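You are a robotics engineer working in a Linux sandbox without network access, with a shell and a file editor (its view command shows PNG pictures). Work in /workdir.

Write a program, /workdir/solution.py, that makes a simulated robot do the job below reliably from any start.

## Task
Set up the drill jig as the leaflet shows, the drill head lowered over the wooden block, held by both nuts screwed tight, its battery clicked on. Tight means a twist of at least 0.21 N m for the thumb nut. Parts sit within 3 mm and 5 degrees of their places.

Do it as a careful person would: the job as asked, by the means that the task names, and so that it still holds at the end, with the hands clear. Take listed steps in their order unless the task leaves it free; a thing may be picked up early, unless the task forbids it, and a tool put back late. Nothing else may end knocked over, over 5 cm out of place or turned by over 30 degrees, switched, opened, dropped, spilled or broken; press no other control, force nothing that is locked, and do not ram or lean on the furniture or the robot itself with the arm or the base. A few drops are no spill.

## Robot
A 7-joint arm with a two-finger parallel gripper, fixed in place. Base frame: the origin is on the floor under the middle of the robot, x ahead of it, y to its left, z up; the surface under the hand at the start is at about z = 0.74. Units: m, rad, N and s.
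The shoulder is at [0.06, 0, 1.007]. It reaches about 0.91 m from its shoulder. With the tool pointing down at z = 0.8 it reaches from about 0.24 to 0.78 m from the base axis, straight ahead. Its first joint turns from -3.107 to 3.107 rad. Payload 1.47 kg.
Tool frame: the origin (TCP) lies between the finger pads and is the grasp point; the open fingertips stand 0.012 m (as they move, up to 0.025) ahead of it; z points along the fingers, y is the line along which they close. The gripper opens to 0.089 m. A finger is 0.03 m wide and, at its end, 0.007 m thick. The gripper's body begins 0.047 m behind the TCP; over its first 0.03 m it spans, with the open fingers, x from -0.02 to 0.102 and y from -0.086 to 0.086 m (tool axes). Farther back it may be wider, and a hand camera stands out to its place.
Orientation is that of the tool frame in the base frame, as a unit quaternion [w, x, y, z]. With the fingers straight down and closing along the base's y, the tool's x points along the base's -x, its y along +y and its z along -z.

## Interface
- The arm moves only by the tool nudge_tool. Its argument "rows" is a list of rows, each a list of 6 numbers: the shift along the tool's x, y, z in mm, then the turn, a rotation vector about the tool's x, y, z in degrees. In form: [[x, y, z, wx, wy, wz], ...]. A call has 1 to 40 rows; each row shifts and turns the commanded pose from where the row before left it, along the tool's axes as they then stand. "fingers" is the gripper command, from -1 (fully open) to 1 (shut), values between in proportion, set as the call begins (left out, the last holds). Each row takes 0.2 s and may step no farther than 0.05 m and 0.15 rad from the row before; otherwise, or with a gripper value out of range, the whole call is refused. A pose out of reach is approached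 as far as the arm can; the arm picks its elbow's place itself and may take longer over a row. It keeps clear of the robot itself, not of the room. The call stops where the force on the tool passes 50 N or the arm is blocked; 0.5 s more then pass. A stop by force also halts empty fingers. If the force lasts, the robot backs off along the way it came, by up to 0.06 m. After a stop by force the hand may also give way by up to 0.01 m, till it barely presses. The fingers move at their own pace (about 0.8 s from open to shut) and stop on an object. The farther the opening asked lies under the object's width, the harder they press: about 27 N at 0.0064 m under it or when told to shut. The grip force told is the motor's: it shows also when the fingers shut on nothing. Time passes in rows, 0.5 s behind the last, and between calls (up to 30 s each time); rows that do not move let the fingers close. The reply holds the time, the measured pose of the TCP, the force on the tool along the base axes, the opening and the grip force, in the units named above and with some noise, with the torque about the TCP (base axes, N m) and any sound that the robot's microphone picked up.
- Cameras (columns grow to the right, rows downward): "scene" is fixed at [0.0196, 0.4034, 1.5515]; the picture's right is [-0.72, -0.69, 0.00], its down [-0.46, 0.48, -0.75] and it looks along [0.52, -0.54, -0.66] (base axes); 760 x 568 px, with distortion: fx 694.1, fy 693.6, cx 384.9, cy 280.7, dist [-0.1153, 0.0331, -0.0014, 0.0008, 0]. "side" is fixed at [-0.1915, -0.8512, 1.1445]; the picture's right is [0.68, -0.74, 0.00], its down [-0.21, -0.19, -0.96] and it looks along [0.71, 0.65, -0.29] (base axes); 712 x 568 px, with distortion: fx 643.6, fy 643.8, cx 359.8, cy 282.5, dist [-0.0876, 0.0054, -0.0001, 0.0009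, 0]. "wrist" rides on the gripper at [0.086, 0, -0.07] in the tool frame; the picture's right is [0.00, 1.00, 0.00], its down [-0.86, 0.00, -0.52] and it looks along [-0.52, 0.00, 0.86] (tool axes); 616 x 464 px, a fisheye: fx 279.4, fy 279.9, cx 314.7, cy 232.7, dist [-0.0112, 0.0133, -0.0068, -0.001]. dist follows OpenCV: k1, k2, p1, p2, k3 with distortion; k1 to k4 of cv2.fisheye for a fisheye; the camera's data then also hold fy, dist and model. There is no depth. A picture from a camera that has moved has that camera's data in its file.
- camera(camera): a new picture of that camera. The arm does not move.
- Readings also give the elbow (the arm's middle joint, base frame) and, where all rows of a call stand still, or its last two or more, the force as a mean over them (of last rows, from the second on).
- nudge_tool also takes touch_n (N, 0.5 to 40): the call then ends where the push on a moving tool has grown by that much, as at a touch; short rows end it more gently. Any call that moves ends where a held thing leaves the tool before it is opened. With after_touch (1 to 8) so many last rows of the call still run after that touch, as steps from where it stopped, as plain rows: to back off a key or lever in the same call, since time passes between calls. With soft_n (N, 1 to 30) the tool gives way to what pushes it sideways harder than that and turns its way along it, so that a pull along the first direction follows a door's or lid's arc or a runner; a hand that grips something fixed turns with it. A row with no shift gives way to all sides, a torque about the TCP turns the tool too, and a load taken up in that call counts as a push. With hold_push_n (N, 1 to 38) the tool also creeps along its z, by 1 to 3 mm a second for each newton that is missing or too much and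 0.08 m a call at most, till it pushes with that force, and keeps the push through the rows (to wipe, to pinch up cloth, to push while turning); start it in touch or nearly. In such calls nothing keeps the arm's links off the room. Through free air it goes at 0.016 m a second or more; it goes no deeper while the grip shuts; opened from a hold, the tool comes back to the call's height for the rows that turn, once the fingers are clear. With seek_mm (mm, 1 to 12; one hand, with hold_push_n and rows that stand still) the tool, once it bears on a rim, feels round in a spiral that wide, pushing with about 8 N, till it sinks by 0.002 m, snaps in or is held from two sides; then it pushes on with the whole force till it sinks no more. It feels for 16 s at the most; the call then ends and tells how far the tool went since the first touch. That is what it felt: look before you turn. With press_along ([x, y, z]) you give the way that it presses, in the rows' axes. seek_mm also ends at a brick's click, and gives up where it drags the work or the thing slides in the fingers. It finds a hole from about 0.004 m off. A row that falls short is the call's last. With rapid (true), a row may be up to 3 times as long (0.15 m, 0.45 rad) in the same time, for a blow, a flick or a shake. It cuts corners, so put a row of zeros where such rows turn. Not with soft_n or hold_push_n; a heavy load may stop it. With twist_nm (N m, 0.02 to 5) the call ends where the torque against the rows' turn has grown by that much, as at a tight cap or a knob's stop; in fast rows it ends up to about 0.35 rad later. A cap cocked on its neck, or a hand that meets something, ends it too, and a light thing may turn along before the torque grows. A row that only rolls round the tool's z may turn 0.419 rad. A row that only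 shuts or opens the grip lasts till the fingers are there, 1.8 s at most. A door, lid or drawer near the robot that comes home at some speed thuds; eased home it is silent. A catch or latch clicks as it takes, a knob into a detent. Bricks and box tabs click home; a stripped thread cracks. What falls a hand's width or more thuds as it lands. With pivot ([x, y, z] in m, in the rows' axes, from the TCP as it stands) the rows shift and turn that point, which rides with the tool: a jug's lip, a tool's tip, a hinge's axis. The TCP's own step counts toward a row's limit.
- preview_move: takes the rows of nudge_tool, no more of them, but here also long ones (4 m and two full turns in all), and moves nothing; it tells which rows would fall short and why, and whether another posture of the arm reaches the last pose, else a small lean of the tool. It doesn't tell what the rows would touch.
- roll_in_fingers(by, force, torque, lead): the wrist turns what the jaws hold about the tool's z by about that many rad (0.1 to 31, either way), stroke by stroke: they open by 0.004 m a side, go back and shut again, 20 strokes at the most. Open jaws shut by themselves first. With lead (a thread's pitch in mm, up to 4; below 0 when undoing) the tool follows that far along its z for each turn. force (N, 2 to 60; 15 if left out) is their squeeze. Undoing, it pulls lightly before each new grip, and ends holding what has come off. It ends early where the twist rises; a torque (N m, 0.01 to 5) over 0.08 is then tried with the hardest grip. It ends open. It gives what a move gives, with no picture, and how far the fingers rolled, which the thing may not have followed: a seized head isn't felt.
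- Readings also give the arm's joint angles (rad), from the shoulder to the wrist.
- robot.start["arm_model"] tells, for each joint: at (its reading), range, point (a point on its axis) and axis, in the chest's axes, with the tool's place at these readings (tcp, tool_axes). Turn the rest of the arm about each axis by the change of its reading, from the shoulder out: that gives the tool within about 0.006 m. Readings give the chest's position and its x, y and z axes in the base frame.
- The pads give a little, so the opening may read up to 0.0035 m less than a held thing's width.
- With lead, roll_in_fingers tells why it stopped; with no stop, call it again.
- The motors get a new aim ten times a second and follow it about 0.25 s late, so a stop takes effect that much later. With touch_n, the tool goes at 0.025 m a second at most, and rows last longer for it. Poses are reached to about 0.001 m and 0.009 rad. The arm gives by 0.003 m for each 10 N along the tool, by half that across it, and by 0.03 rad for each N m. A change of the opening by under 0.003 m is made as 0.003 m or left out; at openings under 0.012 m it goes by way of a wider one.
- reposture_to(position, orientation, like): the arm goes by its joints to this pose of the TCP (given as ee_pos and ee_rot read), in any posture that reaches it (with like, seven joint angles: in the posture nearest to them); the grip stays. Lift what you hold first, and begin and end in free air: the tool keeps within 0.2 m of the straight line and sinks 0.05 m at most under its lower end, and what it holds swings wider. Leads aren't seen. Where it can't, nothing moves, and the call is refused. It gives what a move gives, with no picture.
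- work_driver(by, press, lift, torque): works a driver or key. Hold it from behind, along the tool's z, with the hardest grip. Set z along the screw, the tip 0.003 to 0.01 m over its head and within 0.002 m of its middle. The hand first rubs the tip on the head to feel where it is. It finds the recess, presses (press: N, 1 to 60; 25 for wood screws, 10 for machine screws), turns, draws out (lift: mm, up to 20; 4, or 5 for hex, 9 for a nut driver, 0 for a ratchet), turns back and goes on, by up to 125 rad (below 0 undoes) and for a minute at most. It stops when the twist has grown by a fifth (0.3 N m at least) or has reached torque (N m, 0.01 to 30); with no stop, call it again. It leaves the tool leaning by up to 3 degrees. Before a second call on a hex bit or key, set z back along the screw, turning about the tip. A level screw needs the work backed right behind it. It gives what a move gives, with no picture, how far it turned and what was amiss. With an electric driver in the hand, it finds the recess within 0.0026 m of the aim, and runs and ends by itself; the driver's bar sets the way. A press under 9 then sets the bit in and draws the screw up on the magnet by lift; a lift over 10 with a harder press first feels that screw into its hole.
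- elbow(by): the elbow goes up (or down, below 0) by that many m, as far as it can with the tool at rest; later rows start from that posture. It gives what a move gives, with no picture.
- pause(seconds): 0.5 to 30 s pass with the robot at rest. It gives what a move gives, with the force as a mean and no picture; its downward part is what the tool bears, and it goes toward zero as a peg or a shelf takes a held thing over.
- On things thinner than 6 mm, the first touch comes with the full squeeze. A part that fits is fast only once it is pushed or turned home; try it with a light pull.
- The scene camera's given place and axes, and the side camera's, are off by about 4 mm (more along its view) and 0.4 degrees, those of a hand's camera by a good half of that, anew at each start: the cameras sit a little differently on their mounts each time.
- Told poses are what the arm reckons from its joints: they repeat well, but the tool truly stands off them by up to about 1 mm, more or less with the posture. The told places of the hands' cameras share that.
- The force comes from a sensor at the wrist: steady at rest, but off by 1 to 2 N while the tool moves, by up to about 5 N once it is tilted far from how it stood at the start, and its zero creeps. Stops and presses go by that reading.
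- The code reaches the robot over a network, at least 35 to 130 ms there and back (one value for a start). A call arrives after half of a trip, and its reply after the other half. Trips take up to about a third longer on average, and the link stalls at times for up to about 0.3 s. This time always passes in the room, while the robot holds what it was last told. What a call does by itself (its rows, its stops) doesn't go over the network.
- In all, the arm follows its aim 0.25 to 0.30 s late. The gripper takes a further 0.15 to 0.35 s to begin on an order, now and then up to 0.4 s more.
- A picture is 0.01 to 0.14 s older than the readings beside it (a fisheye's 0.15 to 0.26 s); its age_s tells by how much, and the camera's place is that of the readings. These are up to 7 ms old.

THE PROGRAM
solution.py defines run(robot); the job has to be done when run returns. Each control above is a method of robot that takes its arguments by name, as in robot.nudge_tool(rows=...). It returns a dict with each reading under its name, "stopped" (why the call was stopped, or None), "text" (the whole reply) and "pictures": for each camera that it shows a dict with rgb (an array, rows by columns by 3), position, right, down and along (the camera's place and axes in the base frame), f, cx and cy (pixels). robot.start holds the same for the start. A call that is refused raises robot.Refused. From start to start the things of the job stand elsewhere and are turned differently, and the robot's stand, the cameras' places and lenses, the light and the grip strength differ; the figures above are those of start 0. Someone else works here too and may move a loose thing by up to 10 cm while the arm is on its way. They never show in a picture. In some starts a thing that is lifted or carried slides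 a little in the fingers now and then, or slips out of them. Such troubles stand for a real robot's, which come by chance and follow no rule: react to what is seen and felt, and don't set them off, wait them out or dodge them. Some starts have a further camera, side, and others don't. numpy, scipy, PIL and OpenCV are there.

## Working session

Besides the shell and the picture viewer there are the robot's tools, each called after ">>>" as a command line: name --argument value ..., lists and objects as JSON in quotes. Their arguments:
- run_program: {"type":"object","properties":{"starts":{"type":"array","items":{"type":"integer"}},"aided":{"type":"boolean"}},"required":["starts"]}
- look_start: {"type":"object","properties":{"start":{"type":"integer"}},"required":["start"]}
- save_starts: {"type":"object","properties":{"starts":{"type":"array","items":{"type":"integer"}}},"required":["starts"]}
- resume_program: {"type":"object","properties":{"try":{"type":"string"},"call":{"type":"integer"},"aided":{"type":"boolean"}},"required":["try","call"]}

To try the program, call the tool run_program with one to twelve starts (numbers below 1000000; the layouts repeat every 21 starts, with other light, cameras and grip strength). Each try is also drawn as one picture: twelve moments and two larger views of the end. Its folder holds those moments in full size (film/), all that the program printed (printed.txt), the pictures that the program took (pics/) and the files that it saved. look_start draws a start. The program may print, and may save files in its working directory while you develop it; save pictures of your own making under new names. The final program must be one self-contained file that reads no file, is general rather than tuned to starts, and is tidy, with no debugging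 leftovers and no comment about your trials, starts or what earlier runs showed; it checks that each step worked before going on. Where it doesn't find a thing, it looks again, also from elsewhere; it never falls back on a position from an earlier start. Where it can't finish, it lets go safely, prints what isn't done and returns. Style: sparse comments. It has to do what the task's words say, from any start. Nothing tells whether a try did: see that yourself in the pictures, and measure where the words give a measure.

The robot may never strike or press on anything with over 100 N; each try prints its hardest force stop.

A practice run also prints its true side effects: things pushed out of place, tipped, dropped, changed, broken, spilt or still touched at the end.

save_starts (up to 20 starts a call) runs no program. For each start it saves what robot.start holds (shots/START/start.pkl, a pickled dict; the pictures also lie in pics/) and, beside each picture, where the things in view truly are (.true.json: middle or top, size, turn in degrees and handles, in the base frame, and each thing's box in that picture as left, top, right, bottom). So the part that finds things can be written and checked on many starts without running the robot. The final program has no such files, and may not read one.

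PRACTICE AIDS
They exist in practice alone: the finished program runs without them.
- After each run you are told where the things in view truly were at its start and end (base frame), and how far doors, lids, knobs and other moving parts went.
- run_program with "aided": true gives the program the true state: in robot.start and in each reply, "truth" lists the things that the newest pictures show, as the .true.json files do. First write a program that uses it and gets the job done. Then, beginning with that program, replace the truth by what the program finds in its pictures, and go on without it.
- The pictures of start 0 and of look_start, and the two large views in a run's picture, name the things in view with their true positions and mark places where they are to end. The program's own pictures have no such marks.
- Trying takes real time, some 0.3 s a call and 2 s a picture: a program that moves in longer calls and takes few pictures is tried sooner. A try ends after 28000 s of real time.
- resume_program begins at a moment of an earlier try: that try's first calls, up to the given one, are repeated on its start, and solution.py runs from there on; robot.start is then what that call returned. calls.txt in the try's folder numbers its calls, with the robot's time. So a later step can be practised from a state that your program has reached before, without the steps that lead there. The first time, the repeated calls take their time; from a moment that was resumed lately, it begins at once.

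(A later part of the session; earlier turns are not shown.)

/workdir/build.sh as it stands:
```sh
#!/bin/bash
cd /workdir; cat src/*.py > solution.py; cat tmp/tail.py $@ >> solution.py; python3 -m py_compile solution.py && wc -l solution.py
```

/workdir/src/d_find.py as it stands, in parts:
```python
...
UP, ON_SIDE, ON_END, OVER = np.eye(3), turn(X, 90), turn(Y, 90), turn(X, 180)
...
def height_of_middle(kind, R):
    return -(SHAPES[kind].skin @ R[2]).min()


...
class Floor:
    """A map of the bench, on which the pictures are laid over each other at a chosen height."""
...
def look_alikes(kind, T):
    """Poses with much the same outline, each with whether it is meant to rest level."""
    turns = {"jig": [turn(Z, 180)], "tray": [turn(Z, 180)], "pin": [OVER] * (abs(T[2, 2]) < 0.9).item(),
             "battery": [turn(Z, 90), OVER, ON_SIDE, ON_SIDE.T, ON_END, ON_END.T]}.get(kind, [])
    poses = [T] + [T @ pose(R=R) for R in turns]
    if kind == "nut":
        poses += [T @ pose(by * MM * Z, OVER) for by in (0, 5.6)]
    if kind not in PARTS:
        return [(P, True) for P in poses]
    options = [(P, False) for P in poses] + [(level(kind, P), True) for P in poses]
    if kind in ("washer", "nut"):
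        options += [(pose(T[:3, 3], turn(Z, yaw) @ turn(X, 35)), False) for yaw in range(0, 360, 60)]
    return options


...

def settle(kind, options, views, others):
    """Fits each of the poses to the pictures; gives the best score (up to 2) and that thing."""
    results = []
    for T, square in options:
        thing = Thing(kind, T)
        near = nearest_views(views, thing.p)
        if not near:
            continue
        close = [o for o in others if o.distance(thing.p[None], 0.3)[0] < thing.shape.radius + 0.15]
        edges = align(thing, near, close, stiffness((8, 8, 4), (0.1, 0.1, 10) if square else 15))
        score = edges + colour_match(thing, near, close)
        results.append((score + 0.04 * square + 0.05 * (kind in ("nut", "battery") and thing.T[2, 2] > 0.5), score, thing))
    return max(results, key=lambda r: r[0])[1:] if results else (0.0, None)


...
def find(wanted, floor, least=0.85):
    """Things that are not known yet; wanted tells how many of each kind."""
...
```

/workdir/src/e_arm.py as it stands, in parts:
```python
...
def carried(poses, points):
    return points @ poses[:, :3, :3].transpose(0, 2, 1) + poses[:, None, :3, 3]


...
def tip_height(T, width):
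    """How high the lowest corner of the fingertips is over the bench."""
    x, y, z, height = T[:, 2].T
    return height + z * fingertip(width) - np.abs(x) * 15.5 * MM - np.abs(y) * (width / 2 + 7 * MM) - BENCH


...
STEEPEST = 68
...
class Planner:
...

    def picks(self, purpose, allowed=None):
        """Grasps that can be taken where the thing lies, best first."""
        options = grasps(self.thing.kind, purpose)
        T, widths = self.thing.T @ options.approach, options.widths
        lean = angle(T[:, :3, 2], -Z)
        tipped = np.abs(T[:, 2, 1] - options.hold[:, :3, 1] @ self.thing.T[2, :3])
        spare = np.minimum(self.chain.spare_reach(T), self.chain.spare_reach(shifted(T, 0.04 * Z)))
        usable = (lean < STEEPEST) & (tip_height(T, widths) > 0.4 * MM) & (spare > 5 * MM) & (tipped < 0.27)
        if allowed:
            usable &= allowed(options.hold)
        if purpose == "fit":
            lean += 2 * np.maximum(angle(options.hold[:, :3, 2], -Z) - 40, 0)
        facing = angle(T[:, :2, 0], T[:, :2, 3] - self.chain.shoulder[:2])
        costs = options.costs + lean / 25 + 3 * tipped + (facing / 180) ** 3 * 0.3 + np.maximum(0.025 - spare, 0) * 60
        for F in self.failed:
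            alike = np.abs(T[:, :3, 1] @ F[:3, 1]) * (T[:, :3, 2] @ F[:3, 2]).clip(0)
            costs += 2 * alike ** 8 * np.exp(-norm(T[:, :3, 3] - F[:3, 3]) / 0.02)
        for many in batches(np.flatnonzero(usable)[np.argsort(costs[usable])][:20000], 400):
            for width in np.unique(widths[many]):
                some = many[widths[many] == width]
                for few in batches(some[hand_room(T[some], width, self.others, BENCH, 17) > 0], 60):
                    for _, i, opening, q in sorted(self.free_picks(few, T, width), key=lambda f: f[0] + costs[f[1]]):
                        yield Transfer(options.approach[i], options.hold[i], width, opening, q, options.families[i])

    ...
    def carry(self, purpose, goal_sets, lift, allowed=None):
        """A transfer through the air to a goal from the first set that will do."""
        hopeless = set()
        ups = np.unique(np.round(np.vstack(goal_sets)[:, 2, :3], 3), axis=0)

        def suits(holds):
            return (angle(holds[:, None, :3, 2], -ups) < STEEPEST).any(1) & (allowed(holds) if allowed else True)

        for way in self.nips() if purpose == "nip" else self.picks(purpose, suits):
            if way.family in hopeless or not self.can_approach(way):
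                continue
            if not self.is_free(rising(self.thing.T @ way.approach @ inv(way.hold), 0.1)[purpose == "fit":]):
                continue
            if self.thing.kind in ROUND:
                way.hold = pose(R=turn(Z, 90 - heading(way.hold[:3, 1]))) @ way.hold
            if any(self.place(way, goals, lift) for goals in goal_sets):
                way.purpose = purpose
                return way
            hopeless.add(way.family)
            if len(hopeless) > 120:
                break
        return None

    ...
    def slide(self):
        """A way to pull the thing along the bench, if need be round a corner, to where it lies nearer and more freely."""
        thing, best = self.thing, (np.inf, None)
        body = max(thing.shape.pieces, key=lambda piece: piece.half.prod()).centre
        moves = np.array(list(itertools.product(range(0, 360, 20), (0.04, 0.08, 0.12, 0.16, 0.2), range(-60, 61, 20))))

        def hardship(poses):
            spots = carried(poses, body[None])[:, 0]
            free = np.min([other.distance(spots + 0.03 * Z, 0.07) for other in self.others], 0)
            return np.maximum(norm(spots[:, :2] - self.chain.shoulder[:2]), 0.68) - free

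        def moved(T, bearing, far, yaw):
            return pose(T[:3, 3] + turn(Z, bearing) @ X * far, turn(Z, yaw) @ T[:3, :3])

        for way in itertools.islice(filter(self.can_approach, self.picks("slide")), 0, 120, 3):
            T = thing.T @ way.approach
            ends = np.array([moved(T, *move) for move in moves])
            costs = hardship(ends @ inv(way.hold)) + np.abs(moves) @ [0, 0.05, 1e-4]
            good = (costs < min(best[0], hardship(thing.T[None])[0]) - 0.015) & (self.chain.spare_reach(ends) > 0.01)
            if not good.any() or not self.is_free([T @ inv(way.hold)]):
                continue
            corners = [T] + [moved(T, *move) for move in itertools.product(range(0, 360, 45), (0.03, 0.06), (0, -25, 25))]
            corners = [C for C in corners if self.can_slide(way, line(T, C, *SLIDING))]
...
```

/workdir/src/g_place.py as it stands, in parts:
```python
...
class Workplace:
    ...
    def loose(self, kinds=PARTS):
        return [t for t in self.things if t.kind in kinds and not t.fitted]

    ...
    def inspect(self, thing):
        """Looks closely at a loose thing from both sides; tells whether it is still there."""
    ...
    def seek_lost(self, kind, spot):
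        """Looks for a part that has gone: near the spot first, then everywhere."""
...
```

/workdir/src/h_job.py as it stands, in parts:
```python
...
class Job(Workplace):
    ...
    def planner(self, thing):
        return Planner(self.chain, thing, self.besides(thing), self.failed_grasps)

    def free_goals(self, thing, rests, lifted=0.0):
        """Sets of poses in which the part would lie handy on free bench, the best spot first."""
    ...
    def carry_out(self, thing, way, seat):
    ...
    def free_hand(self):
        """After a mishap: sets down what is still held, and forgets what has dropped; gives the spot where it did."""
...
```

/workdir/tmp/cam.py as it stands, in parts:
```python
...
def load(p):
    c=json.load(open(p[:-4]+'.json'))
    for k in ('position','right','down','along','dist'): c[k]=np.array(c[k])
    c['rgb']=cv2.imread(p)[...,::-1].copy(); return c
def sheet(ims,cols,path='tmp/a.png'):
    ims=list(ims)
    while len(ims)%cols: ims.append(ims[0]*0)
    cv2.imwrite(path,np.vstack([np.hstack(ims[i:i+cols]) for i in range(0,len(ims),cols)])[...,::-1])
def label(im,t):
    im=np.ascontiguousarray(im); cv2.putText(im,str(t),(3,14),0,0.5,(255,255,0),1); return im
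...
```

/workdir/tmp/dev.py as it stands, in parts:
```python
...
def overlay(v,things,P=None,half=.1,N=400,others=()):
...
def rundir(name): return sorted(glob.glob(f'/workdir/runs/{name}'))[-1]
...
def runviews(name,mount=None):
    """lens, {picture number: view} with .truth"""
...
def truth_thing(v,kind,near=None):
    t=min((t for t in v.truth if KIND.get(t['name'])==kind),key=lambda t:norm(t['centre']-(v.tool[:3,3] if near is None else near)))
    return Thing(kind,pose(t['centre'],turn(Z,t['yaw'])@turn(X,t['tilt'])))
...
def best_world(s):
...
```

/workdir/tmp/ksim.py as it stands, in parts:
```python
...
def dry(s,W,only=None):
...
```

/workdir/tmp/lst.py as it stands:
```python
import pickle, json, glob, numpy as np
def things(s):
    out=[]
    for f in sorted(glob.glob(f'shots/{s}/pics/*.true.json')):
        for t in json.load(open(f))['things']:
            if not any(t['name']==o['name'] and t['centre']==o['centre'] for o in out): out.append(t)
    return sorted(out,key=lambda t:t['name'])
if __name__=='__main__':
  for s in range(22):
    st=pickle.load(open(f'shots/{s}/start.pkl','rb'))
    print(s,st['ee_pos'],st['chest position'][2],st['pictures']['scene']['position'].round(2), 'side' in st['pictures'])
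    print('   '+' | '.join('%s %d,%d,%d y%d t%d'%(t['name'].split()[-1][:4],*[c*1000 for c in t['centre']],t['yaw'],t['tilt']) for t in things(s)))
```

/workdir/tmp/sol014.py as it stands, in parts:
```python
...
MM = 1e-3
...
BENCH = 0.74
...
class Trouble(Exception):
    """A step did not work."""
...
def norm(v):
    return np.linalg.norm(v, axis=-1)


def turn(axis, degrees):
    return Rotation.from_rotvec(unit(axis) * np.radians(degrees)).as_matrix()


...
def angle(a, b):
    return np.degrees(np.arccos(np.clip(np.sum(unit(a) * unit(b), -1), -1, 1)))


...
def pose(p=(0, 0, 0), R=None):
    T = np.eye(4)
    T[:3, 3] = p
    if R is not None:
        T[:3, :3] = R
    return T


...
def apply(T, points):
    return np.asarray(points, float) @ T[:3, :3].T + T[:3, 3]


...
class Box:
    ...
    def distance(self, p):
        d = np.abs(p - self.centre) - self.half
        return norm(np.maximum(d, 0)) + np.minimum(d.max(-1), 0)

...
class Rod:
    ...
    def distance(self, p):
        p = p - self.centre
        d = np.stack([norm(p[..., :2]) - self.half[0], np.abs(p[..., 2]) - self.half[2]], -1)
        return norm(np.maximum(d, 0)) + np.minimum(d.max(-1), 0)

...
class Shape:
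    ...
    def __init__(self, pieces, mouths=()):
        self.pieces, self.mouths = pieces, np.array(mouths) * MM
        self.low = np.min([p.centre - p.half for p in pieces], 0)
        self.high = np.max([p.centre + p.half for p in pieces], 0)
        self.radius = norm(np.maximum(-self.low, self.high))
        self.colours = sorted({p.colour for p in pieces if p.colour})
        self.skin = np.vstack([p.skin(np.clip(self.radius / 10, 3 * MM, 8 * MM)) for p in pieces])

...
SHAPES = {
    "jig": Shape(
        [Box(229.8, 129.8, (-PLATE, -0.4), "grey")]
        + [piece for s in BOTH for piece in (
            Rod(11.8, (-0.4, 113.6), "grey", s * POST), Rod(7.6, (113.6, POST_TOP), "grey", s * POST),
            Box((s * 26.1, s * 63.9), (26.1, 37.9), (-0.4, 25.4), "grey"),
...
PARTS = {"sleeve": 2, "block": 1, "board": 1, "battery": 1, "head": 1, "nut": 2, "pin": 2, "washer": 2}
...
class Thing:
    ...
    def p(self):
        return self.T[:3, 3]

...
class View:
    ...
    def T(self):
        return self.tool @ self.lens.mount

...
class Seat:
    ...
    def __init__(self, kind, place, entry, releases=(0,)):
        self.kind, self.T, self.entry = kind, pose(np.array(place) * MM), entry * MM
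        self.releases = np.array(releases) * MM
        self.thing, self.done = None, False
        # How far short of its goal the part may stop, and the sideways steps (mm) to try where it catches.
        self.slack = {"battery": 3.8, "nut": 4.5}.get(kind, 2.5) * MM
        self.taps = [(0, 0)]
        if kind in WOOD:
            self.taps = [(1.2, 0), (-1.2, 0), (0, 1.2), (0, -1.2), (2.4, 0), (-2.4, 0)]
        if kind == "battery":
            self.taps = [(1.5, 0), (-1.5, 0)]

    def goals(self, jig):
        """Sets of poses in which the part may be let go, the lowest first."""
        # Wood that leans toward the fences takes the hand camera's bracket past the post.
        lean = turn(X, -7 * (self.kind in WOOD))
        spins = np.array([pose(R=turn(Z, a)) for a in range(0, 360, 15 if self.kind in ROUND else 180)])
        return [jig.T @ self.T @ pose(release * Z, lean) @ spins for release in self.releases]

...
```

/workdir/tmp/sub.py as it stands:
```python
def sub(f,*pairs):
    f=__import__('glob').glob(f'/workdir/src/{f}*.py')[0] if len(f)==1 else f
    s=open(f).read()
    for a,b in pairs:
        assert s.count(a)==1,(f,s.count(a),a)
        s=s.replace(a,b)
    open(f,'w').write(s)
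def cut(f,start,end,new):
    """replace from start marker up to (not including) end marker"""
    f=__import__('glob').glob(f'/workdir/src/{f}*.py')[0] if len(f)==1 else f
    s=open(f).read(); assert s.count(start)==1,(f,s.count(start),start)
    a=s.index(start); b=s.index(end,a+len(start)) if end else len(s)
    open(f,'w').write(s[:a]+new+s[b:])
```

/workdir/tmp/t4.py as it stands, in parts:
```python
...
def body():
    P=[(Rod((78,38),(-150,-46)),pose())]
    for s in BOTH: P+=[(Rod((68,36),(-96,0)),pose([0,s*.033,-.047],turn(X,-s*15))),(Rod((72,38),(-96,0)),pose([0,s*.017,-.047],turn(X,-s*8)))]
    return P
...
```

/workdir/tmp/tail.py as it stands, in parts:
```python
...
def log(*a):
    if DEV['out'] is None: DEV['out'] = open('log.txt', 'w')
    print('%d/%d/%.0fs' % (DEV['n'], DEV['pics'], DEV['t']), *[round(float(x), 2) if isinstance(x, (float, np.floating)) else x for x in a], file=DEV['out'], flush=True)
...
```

```bash
cd /workdir && for s in 8 16; do echo == $s; grep -E "TROUBLE|REFUSED|GONE|search|SEEK|SLID|QUARTER|left the|pick|DROP" runs/017_start$s/log.txt | grep -v "on purpose" | sed -E 's/askew ([0-9]+) .* err/askew \1 err/; s/array//g' | cut -c1-130; done
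```

```text
== 8
39/13/84s pick pin fit lean 0 pitch 0 askew 180 err [0.  0.3 0. ]
45/13/96s DROP pin 42.75 [460.  110.  906.7]
58/16/114s search pin [(([477.34,  59.64, 756.73]), 1.55, ([ 0.3,  0.6, -7.3]))]
67/19/124s pick pin fit lean 0 pitch 0 askew 170 err [ 1.9  0.7 -0. ]
76/20/137s   SLID pin [-0.38 -0.35 -5.64 -0.43  0.7   0.  ] prior err [1.4 1.6 0.3] err [ 1.   1.2 -5.4]
82/20/163s   SEEK  [ 1.89 -2.55  5.44  0.19 -0.22 -0.13]
84/20/182s   SEEK  [-0.3   0.8   4.54 -0.22 -0.45 -0.85]
89/21/186s   SLID pin [-3.98 -2.29  5.13 -6.33 10.81  0.08] prior err [ 2.1  1.9 -6.9] err [-1.9 -0.3 -1.8]
95/21/212s   SEEK  [ 3.45  2.31  7.89 -0.11  0.07 -0.01]
97/21/230s   SEEK  [0.6  4.2  7.39 0.08 0.59 0.27]
102/22/235s   SLID pin [ -3.15  -0.78 -14.25  -3.29  11.87   0.04] prior err [-0.7 -0.6 -3.8] err [ -3.8  -1.4 -18.1]
125/27/263s GONE pin [ 502.03 -114.52  769.21] [-23.   -4.5   6.2]
125/27/263s search pin [(([ 523.04, -110.19,  763.76]), 1.3, ([-2. , -0.2,  0.8]))]
136/30/277s pick pin fit lean 0 pitch 0 askew 180 err [ 0.5  0.5 -0. ]
153/31/310s   SEEK stopped in row 4: it sank and bears again, or is held from t [-0.47 -0.52 -0.17  0.03 -0.26 -0.1 ]
177/37/371s pick board fetch lean 0 pitch 0 askew 0 err [-0.1  0.1 -0. ]
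202/42/436s pick nut fetch lean 0 pitch 0 askew 150 err [ 0.5  0.5 -0. ]
219/44/460s TROUBLE there is no way to take hold of the pin
225/46/495s TROUBLE there is no way to take hold of the pin
231/48/530s TROUBLE there is no way to take hold of the pin
237/50/566s TROUBLE there is no way to take hold of the pin
243/52/601s TROUBLE there is no way to take hold of the pin
249/54/638s TROUBLE there is no way to take hold of the pin
255/56/674s TROUBLE there is no way to take hold of the pin
261/58/709s TROUBLE there is no way to take hold of the pin
== 16
40/13/90s pick pin fit lean 0 pitch 0 askew 170 err [-0.7  0.6  0.4]
46/13/103s DROP pin 51.34 [479.9  50.6 915.3]
59/16/122s search pin [(([476.29, 114.61, 747.1 ]), 1.38, ([0.3, 0.6, 0.1]))]
68/19/135s pick pin fit lean 45 pitch 45 askew 90 err [0.4 0.4 0.4]
97/24/179s pick pin fit lean 0 pitch 0 askew 170 err [ 0.1 -0.2  0.7]
105/24/194s DROP pin 58.13 [470.7  89.4 952.2]
118/27/214s search pin [(([460.33, 131.6 , 746.4 ]), 1.37, ([ 0.3,  0.6, -0.6]))]
127/30/227s pick pin fit lean 45 pitch 45 askew 90 err [0.6 1.  0.6]
143/31/270s   SEEK  [-2.89 -2.   -0.98 -0.62 -0.76  1.81]
159/35/294s pick board fit lean 7 pitch 8 askew 0 err [-0.2  0.7 -0.2]
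166/35/309s DROP board 32.71 [450.2 159.9 888.3]
179/38/327s search board [(([427.83, 184.13, 745.56]), 1.69, ([-0.2,  0.1, -0.4]))]
188/41/339s pick board fit lean 8 pitch 8 askew 0 err [ 0.5 -0.6  0.3]
214/46/380s pick block fit lean 15 pitch 15 askew 0 err [-0.1  0.1  0.3]
220/46/393s DROP block 68.48 [459.6 129.6 894.3]
233/49/411s search block [(([533.44, 157.86, 749.53]), 1.72, ([ 0.4, -0.1,  0.5]))]
242/52/426s pick block fit lean 15 pitch 15 askew 0 err [0.9 0.1 0.4]
271/57/470s pick sleeve fit lean 0 pitch 0 askew 170 err [ 0.1 -0.3  0.7]
277/57/483s DROP sleeve 63.0 [470.   90.2 964.9]
290/60/502s search sleeve [(([484.8 ,  37.13, 751.19]), 1.72, ([-0.2,  0.1,  1.2]))]
301/63/518s pick sleeve fit lean 30 pitch 60 askew 90 err [-0.3 -0.1  0.8]
330/68/568s pick sleeve fit lean 0 pitch 0 askew 160 err [-0.  -0.6  0.4]
336/68/580s DROP sleeve 34.26 [459.5 130.7 910.9]
349/71/598s search sleeve [(([457.44,  79.62, 750.44]), 1.79, ([ 0.4, -0.4,  0.4]))]
358/74/610s pick sleeve fit lean 37 pitch 53 askew 90 err [ 0.5 -1.6  1.1]
367/75/628s   SLID sleeve [ 0.45  0.68  4.61  2.27 -0.45 -0.  ] prior err [-0.2 -2.   1.6] err [ 0.2 -1.3  6.2]
375/75/662s   SEEK  [-1.48 -1.68  4.52  0.8  -0.64 -2.98]
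377/75/680s   SEEK  [ 0.4  -0.3   3.22  2.17 -0.74 -2.39]
380/75/683s REFUSED reposture_to it found no way there; nothing moved
395/76/730s   SEEK  [ 1.98  1.16  3.52 -0.81  0.6  -2.87]
397/76/737s   SEEK stopped in row 4: it sank and bears again, or is held from t [ 0.1   0.1   3.62  0.13  0.86 -0.64]
402/77/743s   SLID sleeve [-0.91 -0.89 -0.58 -0.43  0.12 -0.  ] prior err [1.4 2.  4.4] err [0.5 1.1 3.8]
409/77/776s   SEEK  [ 1.05  0.96  2.31 -0.37  1.15  1.14]
426/81/799s pick head fit lean 15 pitch 15 askew 0 err [-0.4 -0.3 -0.1]
433/81/814s DROP head 0 [410.5 189.9 972.6]
446/84/832s search head [(([334.06, 274.49, 762.78]), 1.34, ([ 0.1,  0.5, -0.2]))]
455/87/847s pick head fit lean 45 pitch 45 askew 0 err [0.8 0.7 0.3]
465/88/864s   SLID head [-0.84  0.15 -5.11 -0.05 -0.32 -0.04] prior err [ 0.7 -0.1  4.1] err [-0.1  0.  -1. ]
484/92/892s pick washer fit lean 2 pitch 38 askew 90 err [0.2 0.1 0.2]
491/92/910s DROP washer 49.39 [479.9  39.8 931.4]
504/95/928s search washer [(([469.72,  63.56, 742.54]), 1.68, ([-0.3,  0.6,  0.5]))]
513/98/939s pick washer fit lean 0 pitch 0 askew 170 err [-0.9  0.3  0.5]
541/103/978s pick washer fit lean 0 pitch 0 askew 120 err [-0.5 -0.4  0.8]
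549/103/994s STOP reposture_to the held thing left the tool; the commanded pose is now the measured one
549/103/994s TROUBLE the held thing left the tool
560/106/1009s search washer [(([505.85, 134.74, 742.95]), 1.7, ([-0.2,  0.7,  1. ]))]
569/109/1021s pick washer fit lean 0 pitch 0 askew 160 err [-0.5  0.3  0.7]
596/114/1058s pick nut fit lean 0 pitch 0 askew 120 err [ 0.2 -0.1  0. ]
602/114/1067s REFUSED reposture_to it found no way there; nothing moved
604/114/1071s STOP reposture_to the held thing left the tool; the commanded pose is now the measured one
604/114/1071s TROUBLE the held thing left the tool
615/117/1084s search nut [(([ 278.81, -292.5 ,  747.99]), 1.63, ([-0.2,  0.5, -0. ]))]
624/120/1096s pick nut fit lean 5 pitch 8 askew 170 err [0.4 0.5 0.3]
653/125/1137s pick nut fit lean 0 pitch 0 askew 120 err [-0.1 -0.6  0. ]
659/125/1150s DROP nut 33.47 [ 269.3 -399.9  928.2]
672/128/1168s search nut [(([ 341.93, -348.71,  741.95]), 1.56, ([-0.1,  0.3, -6. ]))]
681/131/1179s pick nut fit lean 3 pitch 0 askew 110 err [-0.8  1.1  0.4]
689/132/1193s   SLID nut [ 0.85 -0.61 -5.04  0.27  0.55  0.  ] prior err [-0.8  0.3  0.4] err [ 0.  -0.3 -4.6]
714/138/1224s pick nut fit lean 0 pitch 0 askew 170 err [-0.7 -0.4 -5. ]
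747/145/1270s pick nut fit lean 0 pitch 0 askew 170 err [-0.3 -0.5 -4.9]
779/152/1312s pick nut fit lean 0 pitch 0 askew 170 err [-0.3 -0.6 -4.8]
812/159/1357s pick nut fit lean 0 pitch 0 askew 170 err [ 0.1 -1.2 -4.3]
845/166/1401s pick nut fit lean 0 pitch 0 askew 170 err [-0.  -0.1 -4.4]
878/173/1446s pick nut fit lean 0 pitch 0 askew 170 err [-0.6  0.4 -4.9]
911/180/1489s pick nut fit lean 0 pitch 0 askew 170 err [-0.6  0.4 -5.2]
943/187/1532s pick nut fit lean 0 pitch 0 askew 170 err [ 0.1 -0.7 -4.7]
```

```bash
cd /workdir && export OMP_NUM_THREADS=1 OPENBLAS_NUM_THREADS=1 && for s in 19 11; do echo == $s; grep -E "TROUBLE|GONE|search|SEEK|SLID|QUARTER|left the|pick" runs/017_start$s/log.txt | grep -v -E "on purpose|fit lean 0 pitch 0" | sed -E 's/askew ([0-9]+) .* err/err/; s/array//g' | cut -c1-120 | awk '!seen[substr($0,index($0," "))]++'; done; cat > tmp/nv.py <<'E'
from dev import *
ims=[]
for name,kind,pics in (('017_start16','nut',(123,124,129,130,136,137)),('017_start8','pin',(11,12,17,18,19,20))):
    lens,V=runviews(name)
    for j in pics:
        t=truth_thing(V[j],kind); ims.append(cam.label(overlay(V[j],[],t.p,.03,200),'%d %.0f'%(j,angle(t.T[:3,2],Z))))
cam.sheet(ims,6,'tmp/o.png')
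E
python3 tmp/nv.py
```

```text
== 19
58/16/120s search pin [(([470.02, 122.38, 744.9 ]), 1.38, ([ 0. ,  0.4, -2.1]))]
67/19/132s pick pin fit lean 45 pitch 45 err [-0.  -0.2 -0. ]
118/27/207s search pin [(([489.4 , -14.44, 747.08]), 1.32, ([0.4, 0.6, 0.1]))]
128/30/223s pick pin fetch lean 53 pitch 38 err [-0.2  0.2 -0.1]
174/38/295s pick board fit lean 7 pitch 8 err [-0.1  0.2 -0.3]
195/41/326s search board [(([474.19, 134.85, 745.38]), 1.51, ([ 0.2, -0.1, -0.6]))]
204/44/339s pick board fit lean 7 pitch 8 err [-0.   0.1 -0.4]
232/49/380s pick block fit lean 15 pitch 15 err [-0.1 -0.6  0.1]
252/52/410s search block [(([394.34, 264.95, 748.87]), 1.67, ([ 0.3, -0. , -0.1]))]
261/55/421s pick block fit lean 15 pitch 15 err [ 0.6 -0.3  0. ]
270/56/436s   SLID block [-0.83  0.11 -4.65  0.4  -0.09 -0.21] prior err [0.2 0.1 4.8] err [-0.7  0.2  0.1]
308/63/492s search sleeve [(([511.86,  82.52, 749.16]), 1.65, ([-0.1,  0.5, -0.8]))]
317/66/504s pick sleeve fit lean 37 pitch 53 err [-0.1  0.6  0.7]
326/67/522s   SLID sleeve [-0.54 -1.47  1.08 -3.25  0.5   0.03] prior err [ 1.1  2.6 -0.1] err [0.6 1.1 1. ]
365/74/584s search sleeve [(([473.3 ,  75.42, 749.7 ]), 1.66, ([-0.7, -0.6, -0.3]))]
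374/77/598s pick sleeve fit lean 37 pitch 53 err [-0.7 -0.3  0.6]
404/82/648s pick head fit lean 15 pitch 15 err [-0.4  0.3 -0.8]
424/85/679s search head [(([318.64, 311.99, 761.6 ]), 1.27, ([-0.4, -0. , -1.4]))]
433/88/695s pick head fit lean 45 pitch 45 err [ 0.8 -0.7 -0.2]
460/93/738s pick washer fit lean 3 pitch 0 err [-0.2  0.4 -0.1]
479/96/768s search washer [(([ 406.37, -310.95,  742.11]), 1.6, ([0.4, 0. , 0.1]))]
535/107/850s search washer [(([ 334.57, -321.02,  742.48]), 1.66, ([-0.4, -0. ,  0.5]))]
590/118/926s search nut [(([ 312.55, -127.56,  746.26]), 1.63, ([ 0.5,  0.4, -1.7]))]
646/129/1006s search nut [(([ 365.01, -365.16,  754.45]), 1.47, ([ 0. , -0.2,  0.4]))]
656/132/1022s pick nut fit lean 60 pitch 30 err [-0.3 -0.   0.4]
665/133/1038s   SLID nut [-0.17  0.04  0.99 -0.2  -0.03  0.  ] prior err [-0.2 -0.5 -1.2] err [-0.3 -0.5 -0.2]
702/140/1097s search battery [(([ 358.15, -297.73,  756.36]), 1.2, ([ 0.2,  0.3, -0.6]))]
== 11
59/16/119s search pin [(([424.42, 222.82, 747.74]), 1.15, ([-5.6,  5.8,  0.7]))]
69/19/133s pick pin fit lean 45 pitch 45 err [-5.4  5.5  0.5]
85/20/177s   SEEK  [-0.71 -1.11  2.98  0.36 -0.63  1.5 ]
87/20/195s   SEEK  [-0.4   1.6   1.78  0.51 -0.38 -0.28]
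107/25/216s GONE pin [501.93 -65.   767.12] [-19.1   4.    4.1]
107/25/216s search pin [(([521.54, -68.69, 763.7 ]), 1.51, ([0.5, 0.3, 0.7]))]
116/28/228s pick pin fit lean 53 pitch 38 err [0.3 0.3 1. ]
170/36/310s search pin []
188/42/332s search pin [(([455.56, 195.91, 743.34]), 1.23, ([-3.4,  1.9, -3.7]))]
198/45/349s GONE block [487.98 138.   749.48] [-13.   13.    0.5]
198/45/349s search block [(([500.21, 125.74, 749.71]), 1.74, ([-0.8,  0.7,  0.7]))]
198/45/349s pick pin fit lean 60 pitch 30 err [-0.6  1.  -0.1]
214/46/379s   SEEK stopped in row 4: it sank and bears again, or is held from t [ 2.15  0.37 -0.25  0.12  0.57 -0.71]
230/50/397s pick board fit lean 8 pitch 8 err [-0.7  0.   0.1]
249/53/426s search board [(([350.81, 346.85, 745.72]), 1.57, ([-0.2, -0.2, -0.3]))]
258/56/438s pick board fit lean 7 pitch 8 err [-0.3 -0.2  0. ]
286/61/481s pick block fit lean 15 pitch 15 err [-0.4  0.4  0.6]
305/64/511s search block [(([391.55, 281.13, 749.58]), 1.71, ([-0.4,  0.1,  0.6]))]
314/67/523s pick block fit lean 15 pitch 15 err [-0.2  0.3  0.6]
360/75/594s search sleeve [(([495.58,  42.36, 761.42]), 1.64, ([0.6, 0.4, 0.4]))]
369/78/610s pick sleeve fetch lean 14 pitch 67 err [ 0.2  0.1 -0.2]
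435/89/719s search sleeve [(([533.34, 108.83, 751.12]), 1.69, ([ 0.3, -0.2,  1.1]))]
445/92/732s pick sleeve fit lean 30 pitch 60 err [-0.2  0.   0.7]
455/93/750s   SLID sleeve [-0.96 -0.91  1.31 -0.94  0.8  -0.01] prior err [ 0.1  0.4 -0.2] err [-0.8 -0.5  1.1]
478/97/789s pick head fit lean 53 pitch 38 err [0.5 0.7 0.2]
497/100/823s search head [(([392.01,  76.45, 762.58]), 1.36, ([ 0. ,  0.5, -0.4]))]
506/103/836s pick head fit lean 45 pitch 45 err [-0.3  0.2  0.1]
553/111/908s search washer [(([ 227.2 , -119.08,  741.01]), 1.55, ([ 0.2,  0.9, -1. ]))]
565/113/921s TROUBLE the robot refused a move: it found no way there; nothing moved
634/126/989s pick washer fit lean 8 pitch 8 err [ 0.1 -0.3  0.6]
671/131/1040s STOP reposture_to the held thing left the tool; the commanded pose is now the measured one
671/131/1040s TROUBLE the held thing left the tool
682/134/1051s search washer [(([ 331.04, -394.86,  744.01]), 1.7, ([0. , 0.1, 2. ]))]
738/145/1132s search nut []
836/174/1262s TROUBLE no nut is to be seen
```

View /workdir/tmp/o.png

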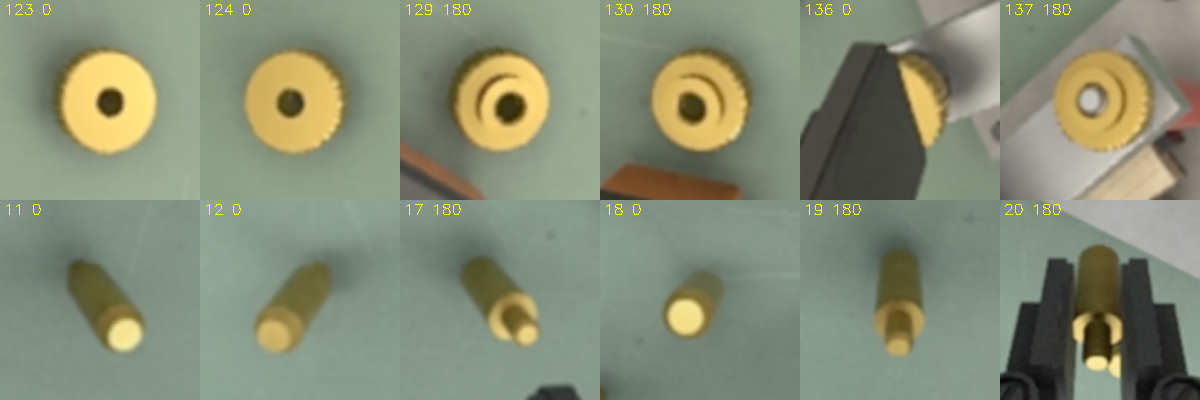

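```bash
cd /workdir && export OMP_NUM_THREADS=1 OPENBLAS_NUM_THREADS=1 && cat > tmp/e1.py <<'E'
from sub import *
sub('b',("        self.colours = sorted(","        self.body = max(pieces, key=lambda piece: piece.half.prod())\n        self.colours = sorted("))
sub('e',("        body = max(thing.shape.pieces, key=lambda piece: piece.half.prod()).centre\n",""),("carried(poses, body[None])","carried(poses, thing.shape.body.centre[None])"))
sub('d',('''[turn(Z, 180)], "pin": [OVER] * (abs(T[2, 2]) < 0.9).item(),
''','''[turn(Z, 180)],
'''),('''    if kind == "nut":
        poses += [T @ pose(by * MM * Z, OVER) for by in (0, 5.6)]
''','''    if kind in ("pin", "nut"):
        poses += [T @ pose(times * SHAPES[kind].body.centre, OVER) for times in (0, 2)]
'''),
('''        results.append((score + 0.04 * square + 0.05 * (kind in ("nut", "battery") and thing.T[2, 2] > 0.5), score, thing))''',
'''        sunk = max(BENCH + height_of_middle(kind, thing.T[:3, :3]) - thing.p[2] - 2 * MM, 0)
        results.append((score + 0.04 * square + 0.04 * (thing.T[2, 2] > 0.5) - 0.06 * sunk / MM, score, thing))'''))
E
python3 tmp/e1.py; cat > tmp/ori.py <<'E'
from dev import *
for name in sys.argv[1:]:
    lens,V=runviews(name); out=[]
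    W=[Thing(k,T) for k,T,f in pickle.load(open(rundir(name)+'/snaps.pkl','rb'))[0][2] if k not in PARTS]
    for l in open(rundir(name)+'/log.txt'):
        m=re.match(r'\d+/(\d+)/\S+ inspect (pin|nut|battery)',l)
        if not m: continue
        vs=[V[int(m[1])-1],V[int(m[1])]]; kind=m[2]
        c=np.mean([v.eye for v in vs],0)-[0,0,.19]
        try: tr=truth_thing(vs[1],kind,c)
        except ValueError: continue
        if tr.p[2]>.8: continue
        f=find({kind:1},Floor(vs,W,tr.p[:2]-.035,tr.p[:2]+.035,.002))
        if not f: out.append(kind+':none'); continue
        s,t=settle(kind,look_alikes(kind,f[0].T),vs,W)
        s2,t2=settle(kind,[(t.T@pose(2*t.shape.body.centre*(kind!='battery'),OVER),sq) for sq in (0,1)],vs,W)
        a,b=angle(tr.T[:3,2],Z),angle(t.T[:3,2],Z); e=norm(t.p-tr.p)*1e3
        out.append('%s%s%d:%.0f/%.0f e%.0f m%.2f'%('!!' if e>3 or abs(a-b)>8 else '',kind[0],int(m[1]),a,b,e,s-s2))
    print(name,' | '.join(out),flush=True)
E
python3 tmp/ori.py 017_start8 017_start16 016_start24 016_start26 016_start30 016_start31 > tmp/g1.txt & python3 tmp/ori.py 017_start19 017_start11 016_start33 016_start35 016_start39 016_start41 > tmp/g2.txt; wait; cat tmp/g1.txt tmp/g2.txt
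```

```text
017_start8 p12:0/0 e0 m0.22 | p18:0/0 e1 m0.18 | p29:0/0 e1 m0.19 | !!p34:90/0 e32 m0.12 | !!p39:90/0 e32 m0.13 | n41:0/0 e1 m0.33 | !!p44:90/0 e32 m0.13 | !!p46:90/0 e32 m0.12 | !!p48:90/0 e32 m0.12 | p50:90/90 e0 m0.23 | p52:90/90 e1 m0.21 | p54:90/90 e1 m0.22 | !!p56:90/0 e32 m0.11 | !!p58:90/0 e32 m0.13
017_start16 p12:0/0 e1 m0.26 | p18:90/90 e0 m0.26 | p23:0/0 e1 m0.17 | p29:90/90 e1 m0.26 | n113:0/0 e1 m0.26 | n119:0/2 e0 m0.26 | n124:0/0 e0 m0.25 | n130:180/180 e0 m-0.16
016_start24 p12:0/0 e0 m0.12 | p17:0/0 e1 m0.14 | n69:0/2 e1 m0.27 | n75:0/3 e1 m0.26 | b81:0/0 e1 m0.68 | b87:0/0 e0 m0.67 | b91:0/0 e0 m0.80 | b97:0/0 e1 m0.63 | b101:0/0 e1 m0.69
016_start26 p12:0/0 e1 m0.05 | p17:0/0 e2 m0.12 | n57:0/0 e3 m0.26 | n63:0/0 e3 m0.24 | b71:0/0 e2 m0.72
016_start30 p12:0/0 e0 m0.11 | p17:0/0 e1 m0.14 | n63:0/0 e1 m0.29 | n69:0/0 e1 m0.29 | b75:0/1 e1 m0.80 | b80:0/0 e0 m0.84
016_start31 p12:0/0 e1 m0.15 | p17:0/0 e1 m0.13 | n69:0/0 e1 m0.31 | n75:0/0 e1 m0.29 | b81:0/0 e1 m0.89 | b84:0/0 e1 m0.79 | b87:0/0 e1 m0.76
017_start19 p12:0/0 e1 m0.24 | p18:90/90 e1 m0.14 | p23:0/0 e1 m0.13 | p29:90/90 e1 m0.24 | p32:0/0 e1 m0.26 | n114:0/0 e1 m0.27 | n120:0/0 e1 m0.21 | n125:0/2 e0 m0.30 | !!n131:90/38 e5 m0.07 | b136:0/0 e1 m0.86 | b142:0/0 e1 m0.87
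017_start11 p12:0/0 e1 m0.09 | p18:90/90 e0 m0.18 | p27:90/90 e1 m0.40 | p32:0/0 e1 m0.09 | p44:90/90 e1 m0.14 | n141:0/0 e0 m0.29 | n159:0/0 e0 m0.30
016_start33 p12:0/0 e1 m0.13 | p17:0/0 e1 m0.11 | n60:0/0 e1 m0.27 | n66:0/0 e1 m0.29 | b72:0/0 e1 m0.67 | b76:0/0 e0 m0.84
016_start35 p12:0/0 e2 m0.10 | p17:0/0 e2 m0.09 | n75:0/0 e2 m0.27 | n81:0/0 e2 m0.27 | n87:0/0 e1 m0.24 | n90:0/0 e0 m0.21 | b96:0/0 e2 m0.80
016_start39 p12:0/0 e1 m0.12 | p17:0/0 e2 m0.10 | n57:0/0 e1 m0.25 | n63:0/0 e1 m0.29 | b69:0/2 e2 m0.75 | b72:0/0 e2 m0.79
016_start41 p12:0/0 e0 m0.13 | p17:0/0 e0 m0.11 | n57:0/3 e0 m0.27 | n63:0/0 e0 m0.27 | b69:0/0 e1 m0.85
```

```bash
cd /workdir && export OMP_NUM_THREADS=1 OPENBLAS_NUM_THREADS=1 && cat > tmp/e1.py <<'E'
from sub import *
sub('d',('''        sunk = max(BENCH + height_of_middle(kind, thing.T[:3, :3]) - thing.p[2] - 2 * MM, 0)
        results.append((score + 0.04 * square + 0.04 * (thing.T[2, 2] > 0.5) - 0.06 * sunk / MM, score, thing))''',
'''        results.append((score + 0.04 * square - oddness(thing, close), score, thing))'''),
('''def settle(''','''def oddness(thing, others):
    """A handicap for a pose in which the thing is not upright, is sunk in the bench or floats."""
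    skin = apply(thing.T, thing.shape.skin)
    air = min([skin[:, 2].min() - BENCH] + [max(other.distance(skin).min(), 0) for other in others])
    return 0.04 * (thing.T[2, 2] < 0.9) + 0.06 * np.clip(abs(air) / MM - 2, 0, 5)


def settle('''))
sub('f',('{"battery": 3.8, "nut": 4.5}.get(kind, 2.5)','{"nut": 4.5, "head": 6, "sleeve": 10}.get(kind, 3.8)'))
E
python3 tmp/e1.py; sed -i 's/c=np.mean(\[v.eye for v in vs\],0)-\[0,0,.19\]/c=np.array([.477,.06,.76]) if name=="017_start8" and m[1]=="18" else np.mean([v.eye for v in vs],0)-[0,0,.19]/' tmp/ori.py; python3 tmp/ori.py 017_start8 017_start16 > tmp/g1.txt & python3 tmp/ori.py 017_start19 016_start26 > tmp/g2.txt; wait; cat tmp/g1.txt tmp/g2.txt | cut -c1-330
cat > tmp/x_flip.py <<'E'

class FlipJob(Job):
    def fit(self, seat):
        if seat.kind in FLIP and seat.kind not in self.__dict__.setdefault('flipped', []):
            self.flipped.append(seat.kind)
            thing = min(self.loose([seat.kind]), key=lambda t: norm(t.p - self.chain.shoulder))
            try:
                for rests in ([ON_END, ON_END.T], [OVER]):
                    self.free_hand(); self.inspect(thing)
                    way = self.planner(thing).carry('fetch', list(self.free_goals(thing, rests)), 0.06)
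                    if not way: raise Trouble('no flip')
                    self.carry_out(thing, way, seat)
                self.things.remove(thing); self.free_hand(); self.seek_lost(thing.kind, thing.p)
                log('FLIPPED', thing.kind)
            except Trouble as t: log('TROUBLE flip', t)
        super().fit(seat)
    def screw(self, seat): pass
FLIP = 'pin block nut battery'
Job = FlipJob
E
./build.sh tmp/x_flip.py
```

```text
017_start8 p12:0/0 e0 m0.22 | p18:180/180 e1 m0.20 | p29:0/0 e1 m0.19 | !!p34:90/0 e32 m0.12 | !!p39:90/0 e32 m0.13 | n41:0/0 e1 m0.30 | !!p44:90/0 e32 m0.13 | !!p46:90/0 e32 m0.12 | !!p48:90/0 e32 m0.12 | p50:90/90 e0 m0.23 | p52:90/90 e1 m0.21 | p54:90/90 e1 m0.22 | !!p56:90/0 e32 m0.11 | !!p58:90/0 e32 m0.13
017_start16 p12:0/0 e1 m0.26 | p18:90/90 e0 m0.26 | p23:0/0 e1 m0.17 | p29:90/90 e1 m0.26 | n113:0/0 e1 m0.24 | n119:0/2 e0 m0.26 | n124:0/0 e0 m0.23 | n130:180/180 e0 m-0.16
017_start19 p12:0/0 e1 m0.24 | p18:90/90 e1 m0.14 | p23:0/0 e1 m0.13 | p29:90/90 e1 m0.24 | p32:0/0 e1 m0.26 | n114:0/0 e1 m0.25 | n120:0/0 e1 m0.21 | n125:0/2 e0 m0.30 | !!n131:90/38 e5 m0.07 | b136:0/0 e1 m0.86 | b142:0/0 e1 m0.87
016_start26 p12:0/0 e1 m0.05 | p17:0/0 e2 m0.12 | n57:0/0 e3 m0.26 | n63:0/0 e3 m0.24 | b71:0/0 e2 m0.72
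1858 solution.py
```

>>> run_program --starts '[13,15,6]' --aided true

```text
start 13: the program ran to its end; ended at 880 s after 398 calls; force stops 0; side effects: none; picture: runs/018_start13/film.png
truly, at the start (base frame, m): waste board middle [0.664, -0.202, 0.746], turned 8.0 degrees; wooden block middle [0.33, -0.102, 0.749], turned 50.0 degrees; stop pin middle [0.681, -0.35, 0.764], turned 101.0 degrees; depth sleeve middle [0.615, 0.08, 0.797], turned -90.0 degrees; thick washer middle [0.53, -0.481, 0.756], turned -89.0 degrees; stop pin middle [0.717, -0.077, 0.764], turned 11.0 degrees; depth sleeve middle [0.615, 0.02, 0.797], turned -90.0 degrees; thick washer middle [0.523, -0.554, 0.75], turned -64.0 degrees; small drill head middle [0.61, -0.555, 0.827], turned -90.0 degrees; thumb nut middle [0.413, -0.403, 0.748], turned 164.0 degrees; thumb nut middle [0.542, -0.652, 0.756], turned 149.0 degrees; battery pack middle [0.451, -0.68, 0.757], turned -167.0 degrees
truly, at the end (base frame, m): waste board middle [0.534, -0.3, 0.762], turned -90.0 degrees; wooden block middle [0.46, -0.019, 0.795], turned 90.0 degrees; stop pin middle [0.502, -0.335, 0.768], turned 99.0 degrees; depth sleeve middle [0.615, 0.08, 0.797], turned -90.0 degrees; thick washer middle [0.53, -0.481, 0.756], turned -89.0 degrees; stop pin middle [0.502, -0.266, 0.768], turned 47.0 degrees; depth sleeve middle [0.46, 0.131, 0.789], turned -75.0 degrees; thick washer middle [0.523, -0.554, 0.75], turned -64.0 degrees; small drill head middle [0.61, -0.555, 0.827], turned -90.0 degrees; thumb nut middle [0.413, -0.403, 0.748], turned 164.0 degrees; thumb nut middle [0.542, -0.652, 0.756], turned 149.0 degrees; battery pack middle [0.451, -0.68, 0.757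], turned -167.0 degrees
Stopped: the block would not stay in its place.
Not done: block, sleeve, sleeve, head, washer, washer, nut, nut, battery.

start 15: the program ran to its end; ended at 631 s after 215 calls; force stops 0; side effects: none; picture: runs/018_start15/film.png
truly, at the start (base frame, m): waste board middle [0.72, -0.09, 0.746], turned 109.0 degrees; wooden block middle [0.709, 0.317, 0.749], turned -78.0 degrees; stop pin middle [0.73, 0.074, 0.764], turned 153.0 degrees; depth sleeve middle [0.665, 0.23, 0.797], turned -90.0 degrees; thick washer middle [0.569, -0.337, 0.758], turned -68.0 degrees; stop pin middle [0.6, 0.077, 0.764], turned -171.0 degrees; depth sleeve middle [0.665, 0.17, 0.797], turned -90.0 degrees; thick washer middle [0.559, -0.382, 0.756], turned -90.0 degrees; small drill head middle [0.724, -0.519, 0.763], turned -72.0 degrees; thumb nut middle [0.54, -0.449, 0.752], turned 163.0 degrees; thumb nut middle [0.591, -0.502, 0.756], turned -114.0 degrees; battery pack middle [0.775, -0.263, 0.757], turned -140.0 degrees
truly, at the end (base frame, m): waste board middle [0.586, -0.15, 0.762], turned 90.0 degrees; wooden block middle [0.44, 0.18, 0.795], turned 57.0 degrees; stop pin middle [0.552, -0.186, 0.768], turned 115.0 degrees; depth sleeve middle [0.665, 0.23, 0.797], turned -90.0 degrees; thick washer middle [0.569, -0.337, 0.758], turned -68.0 degrees; stop pin middle [0.552, -0.116, 0.768], turned -147.0 degrees; depth sleeve middle [0.665, 0.17, 0.797], turned -90.0 degrees; thick washer middle [0.559, -0.382, 0.756], turned -90.0 degrees; small drill head middle [0.724, -0.519, 0.763], turned -72.0 degrees; thumb nut middle [0.54, -0.449, 0.752], turned 163.0 degrees; thumb nut middle [0.591, -0.502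, 0.756], turned -114.0 degrees; battery pack middle [0.775, -0.263, 0.757], turned -140.0 degrees
Stopped: there is no way to take hold of the block.
Not done: block, sleeve, sleeve, head, washer, washer, nut, nut, battery.

start 6: the program ran to its end; ended at 659 s after 234 calls; force stops 0; side effects: none; picture: runs/018_start6/film.png
truly, at the start (base frame, m): waste board middle [0.698, 0.209, 0.746], turned -122.0 degrees; wooden block middle [0.434, 0.258, 0.749], turned 9.0 degrees; stop pin middle [0.625, -0.124, 0.764], turned -143.0 degrees; depth sleeve middle [0.615, 0.28, 0.797], turned -90.0 degrees; thick washer middle [0.52, -0.285, 0.758], turned -90.0 degrees; stop pin middle [0.682, -0.074, 0.764], turned 90.0 degrees; depth sleeve middle [0.615, 0.22, 0.797], turned -90.0 degrees; thick washer middle [0.516, -0.379, 0.75], turned -111.0 degrees; small drill head middle [0.733, -0.323, 0.763], turned 157.0 degrees; thumb nut middle [0.512, -0.429, 0.756], turned -94.0 degrees; thumb nut middle [0.321, -0.311, 0.748], turned 45.0 degrees; battery pack middle [0.507, -0.581, 0.757], turned -46.0 degrees
truly, at the end (base frame, m): waste board middle [0.535, -0.1, 0.762], turned -90.0 degrees; wooden block middle [0.41, 0.229, 0.795], turned 11.0 degrees; stop pin middle [0.502, -0.065, 0.768], turned -97.0 degrees; depth sleeve middle [0.615, 0.28, 0.797], turned -90.0 degrees; thick washer middle [0.52, -0.285, 0.758], turned -90.0 degrees; stop pin middle [0.502, -0.135, 0.768], turned 66.0 degrees; depth sleeve middle [0.615, 0.22, 0.797], turned -90.0 degrees; thick washer middle [0.516, -0.379, 0.75], turned -111.0 degrees; small drill head middle [0.733, -0.323, 0.763], turned 157.0 degrees; thumb nut middle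 [0.512, -0.429, 0.756], turned -94.0 degrees; thumb nut middle [0.321, -0.311, 0.748], turned 45.0 degrees; battery pack middle [0.507, -0.581, 0.757], turned -46.0 degrees
Stopped: there is no way to take hold of the block.
Not done: block, sleeve, sleeve, head, washer, washer, nut, nut, battery.
```

```bash
cd /workdir && export OMP_NUM_THREADS=1 OPENBLAS_NUM_THREADS=1 && for s in 13 15 6; do echo == $s; grep -E "TROUBLE|GONE|search|SEEK|SLID|QUARTER|left the|pick|FLIP" runs/018_start$s/log.txt | sed -E 's/askew ([0-9]+) .* err/err/; s/array//g' | cut -c1-120 | awk '!seen[substr($0,index($0," "))]++' | head -19; done; cat > tmp/e1.py <<'E'
from sub import *
sub('e',('''    def picks(self, purpose, allowed=None):
        """Grasps that can be taken where the thing lies, best first."""''','''    def picks(self, purpose, goals, allowed=None):
        """Grasps that can be taken where the thing lies and may serve one of the goals, best first."""'''),
('''        if purpose == "fit":
            lean += 2 * np.maximum(angle(options.hold[:, :3, 2], -Z) - 40, 0)
''','''        ends = goals[np.unique(goals[:, 2].round(3), axis=0, return_index=True)[1], None] @ options.hold
        lean_at_goal = np.min([np.where(tip_height(E, widths) > 0, angle(E[:, :3, 2], -Z), 180) for E in ends], 0)
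        usable &= lean_at_goal < STEEPEST
        lean += 2 * np.maximum(lean_at_goal - 40, 0)
'''),
('''        ups = np.unique(np.round(np.vstack(goal_sets)[:, 2, :3], 3), axis=0)

        def suits(holds):
            return (angle(holds[:, None, :3, 2], -ups) < STEEPEST).any(1) & (allowed(holds) if allowed else True)

''',''),("self.picks(purpose, suits)","self.picks(purpose, np.vstack(goal_sets), allowed)"),('self.picks("slide")','self.picks("slide", thing.T[None])'))
E
python3 tmp/e1.py; cat > tmp/kflip.py <<'E'
from ksim import *
for s,kind,R in [(13,'block',OVER),(6,'nut',OVER),(15,'battery',OVER),(6,'battery',ON_SIDE),(13,'pin',OVER),(13,'board',ON_END),(13,'nut',ON_SIDE),(6,'head',OVER)][int(sys.argv[1])::2]:
    W=best_world(s); t=min((w for w in W if w.kind==kind),key=lambda w:norm(w.p[:2])); t.T=pose([*t.p[:2],BENCH+height_of_middle(kind,R)],turn(Z,33)@R); dry(s,W,kind)
E
(python3 tmp/kflip.py 0 & python3 tmp/kflip.py 1; wait) | sed -E 's/JUMP\[[^]]*\]\[[^]]*\]/J/g; s/ \[[-0-9. ]*\]\]/]/g'
```

```text
== 13
37/12/79s TROUBLE flip no flip
46/15/100s pick pin fit lean 0 pitch 0 err [0.3 0.1 0.7]
74/20/136s pick pin fit lean 8 pitch 8 err [ 0.6 -0.7  1. ]
101/25/174s pick board fit lean 7 pitch 8 err [-0.4 -0.4  0.6]
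127/30/215s pick block fetch lean 23 pitch 23 err [ 0.5 -0.4  0.7]
162/37/301s pick sleeve fetch lean 0 pitch 0 err [ 0.3 -0.4  0.9]
187/42/364s pick sleeve fetch lean 0 pitch 0 err [ 0.5 -0.5  1. ]
212/47/427s pick sleeve fetch lean 0 pitch 0 err [ 0.6 -0.3  1.1]
237/52/490s pick sleeve fetch lean 0 pitch 0 err [ 0.  -0.   1.2]
262/57/550s pick sleeve fetch lean 0 pitch 0 err [ 0.6 -0.1  1. ]
287/62/611s pick sleeve fetch lean 0 pitch 0 err [0.6 0.  1. ]
312/67/674s pick sleeve fetch lean 0 pitch 0 err [ 0.  -0.2  0.9]
337/72/735s pick sleeve fetch lean 0 pitch 0 err [ 0.6 -0.3  0.7]
362/77/797s pick sleeve fetch lean 0 pitch 0 err [0.2 0.3 1. ]
387/82/860s pick sleeve fetch lean 0 pitch 0 err [-0.1 -0.3  1.1]
== 15
36/12/80s TROUBLE flip no flip
46/15/103s pick pin fit lean 0 pitch 0 err [ 0.5 -0.3  0.6]
75/20/142s pick pin fit lean 0 pitch 0 err [ 0.1 -0.7  0.5]
105/25/183s pick board fit lean 7 pitch 8 err [-0.5 -0.1  1. ]
135/30/232s pick block fetch lean 22 pitch 23 err [0.1 0.4 0.4]
160/34/279s TROUBLE there is no way to take hold of the block
== 6
38/12/84s TROUBLE flip no flip
50/15/112s pick pin fit lean 0 pitch 0 err [ 0.1 -0.2  0. ]
77/20/149s pick pin fit lean 0 pitch 0 err [0.2 0.4 0.1]
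105/25/188s pick board fit lean 8 pitch 8 err [-0.1  0.1 -0.1]
107/25/194s TROUBLE the fingers met something on their way to the board
118/27/205s GONE board [697.94 209.06 745.87] [-49.1  42.1  -0.1]
118/27/205s search board [(([747.11, 167.36, 746.62]), 1.42, ([0.1, 0.4, 0.6]))]
127/30/216s pick board fit lean 7 pitch 8 err [0.4 0.1 0.2]
154/35/259s pick block fetch lean 22 pitch 23 err [ 0.1 -0.2  0.6]
179/39/302s TROUBLE there is no way to take hold of the block
Still running in the background as job /tmp/bash_jobs.1000/c75ba24cfc9a (pid 5119).
```

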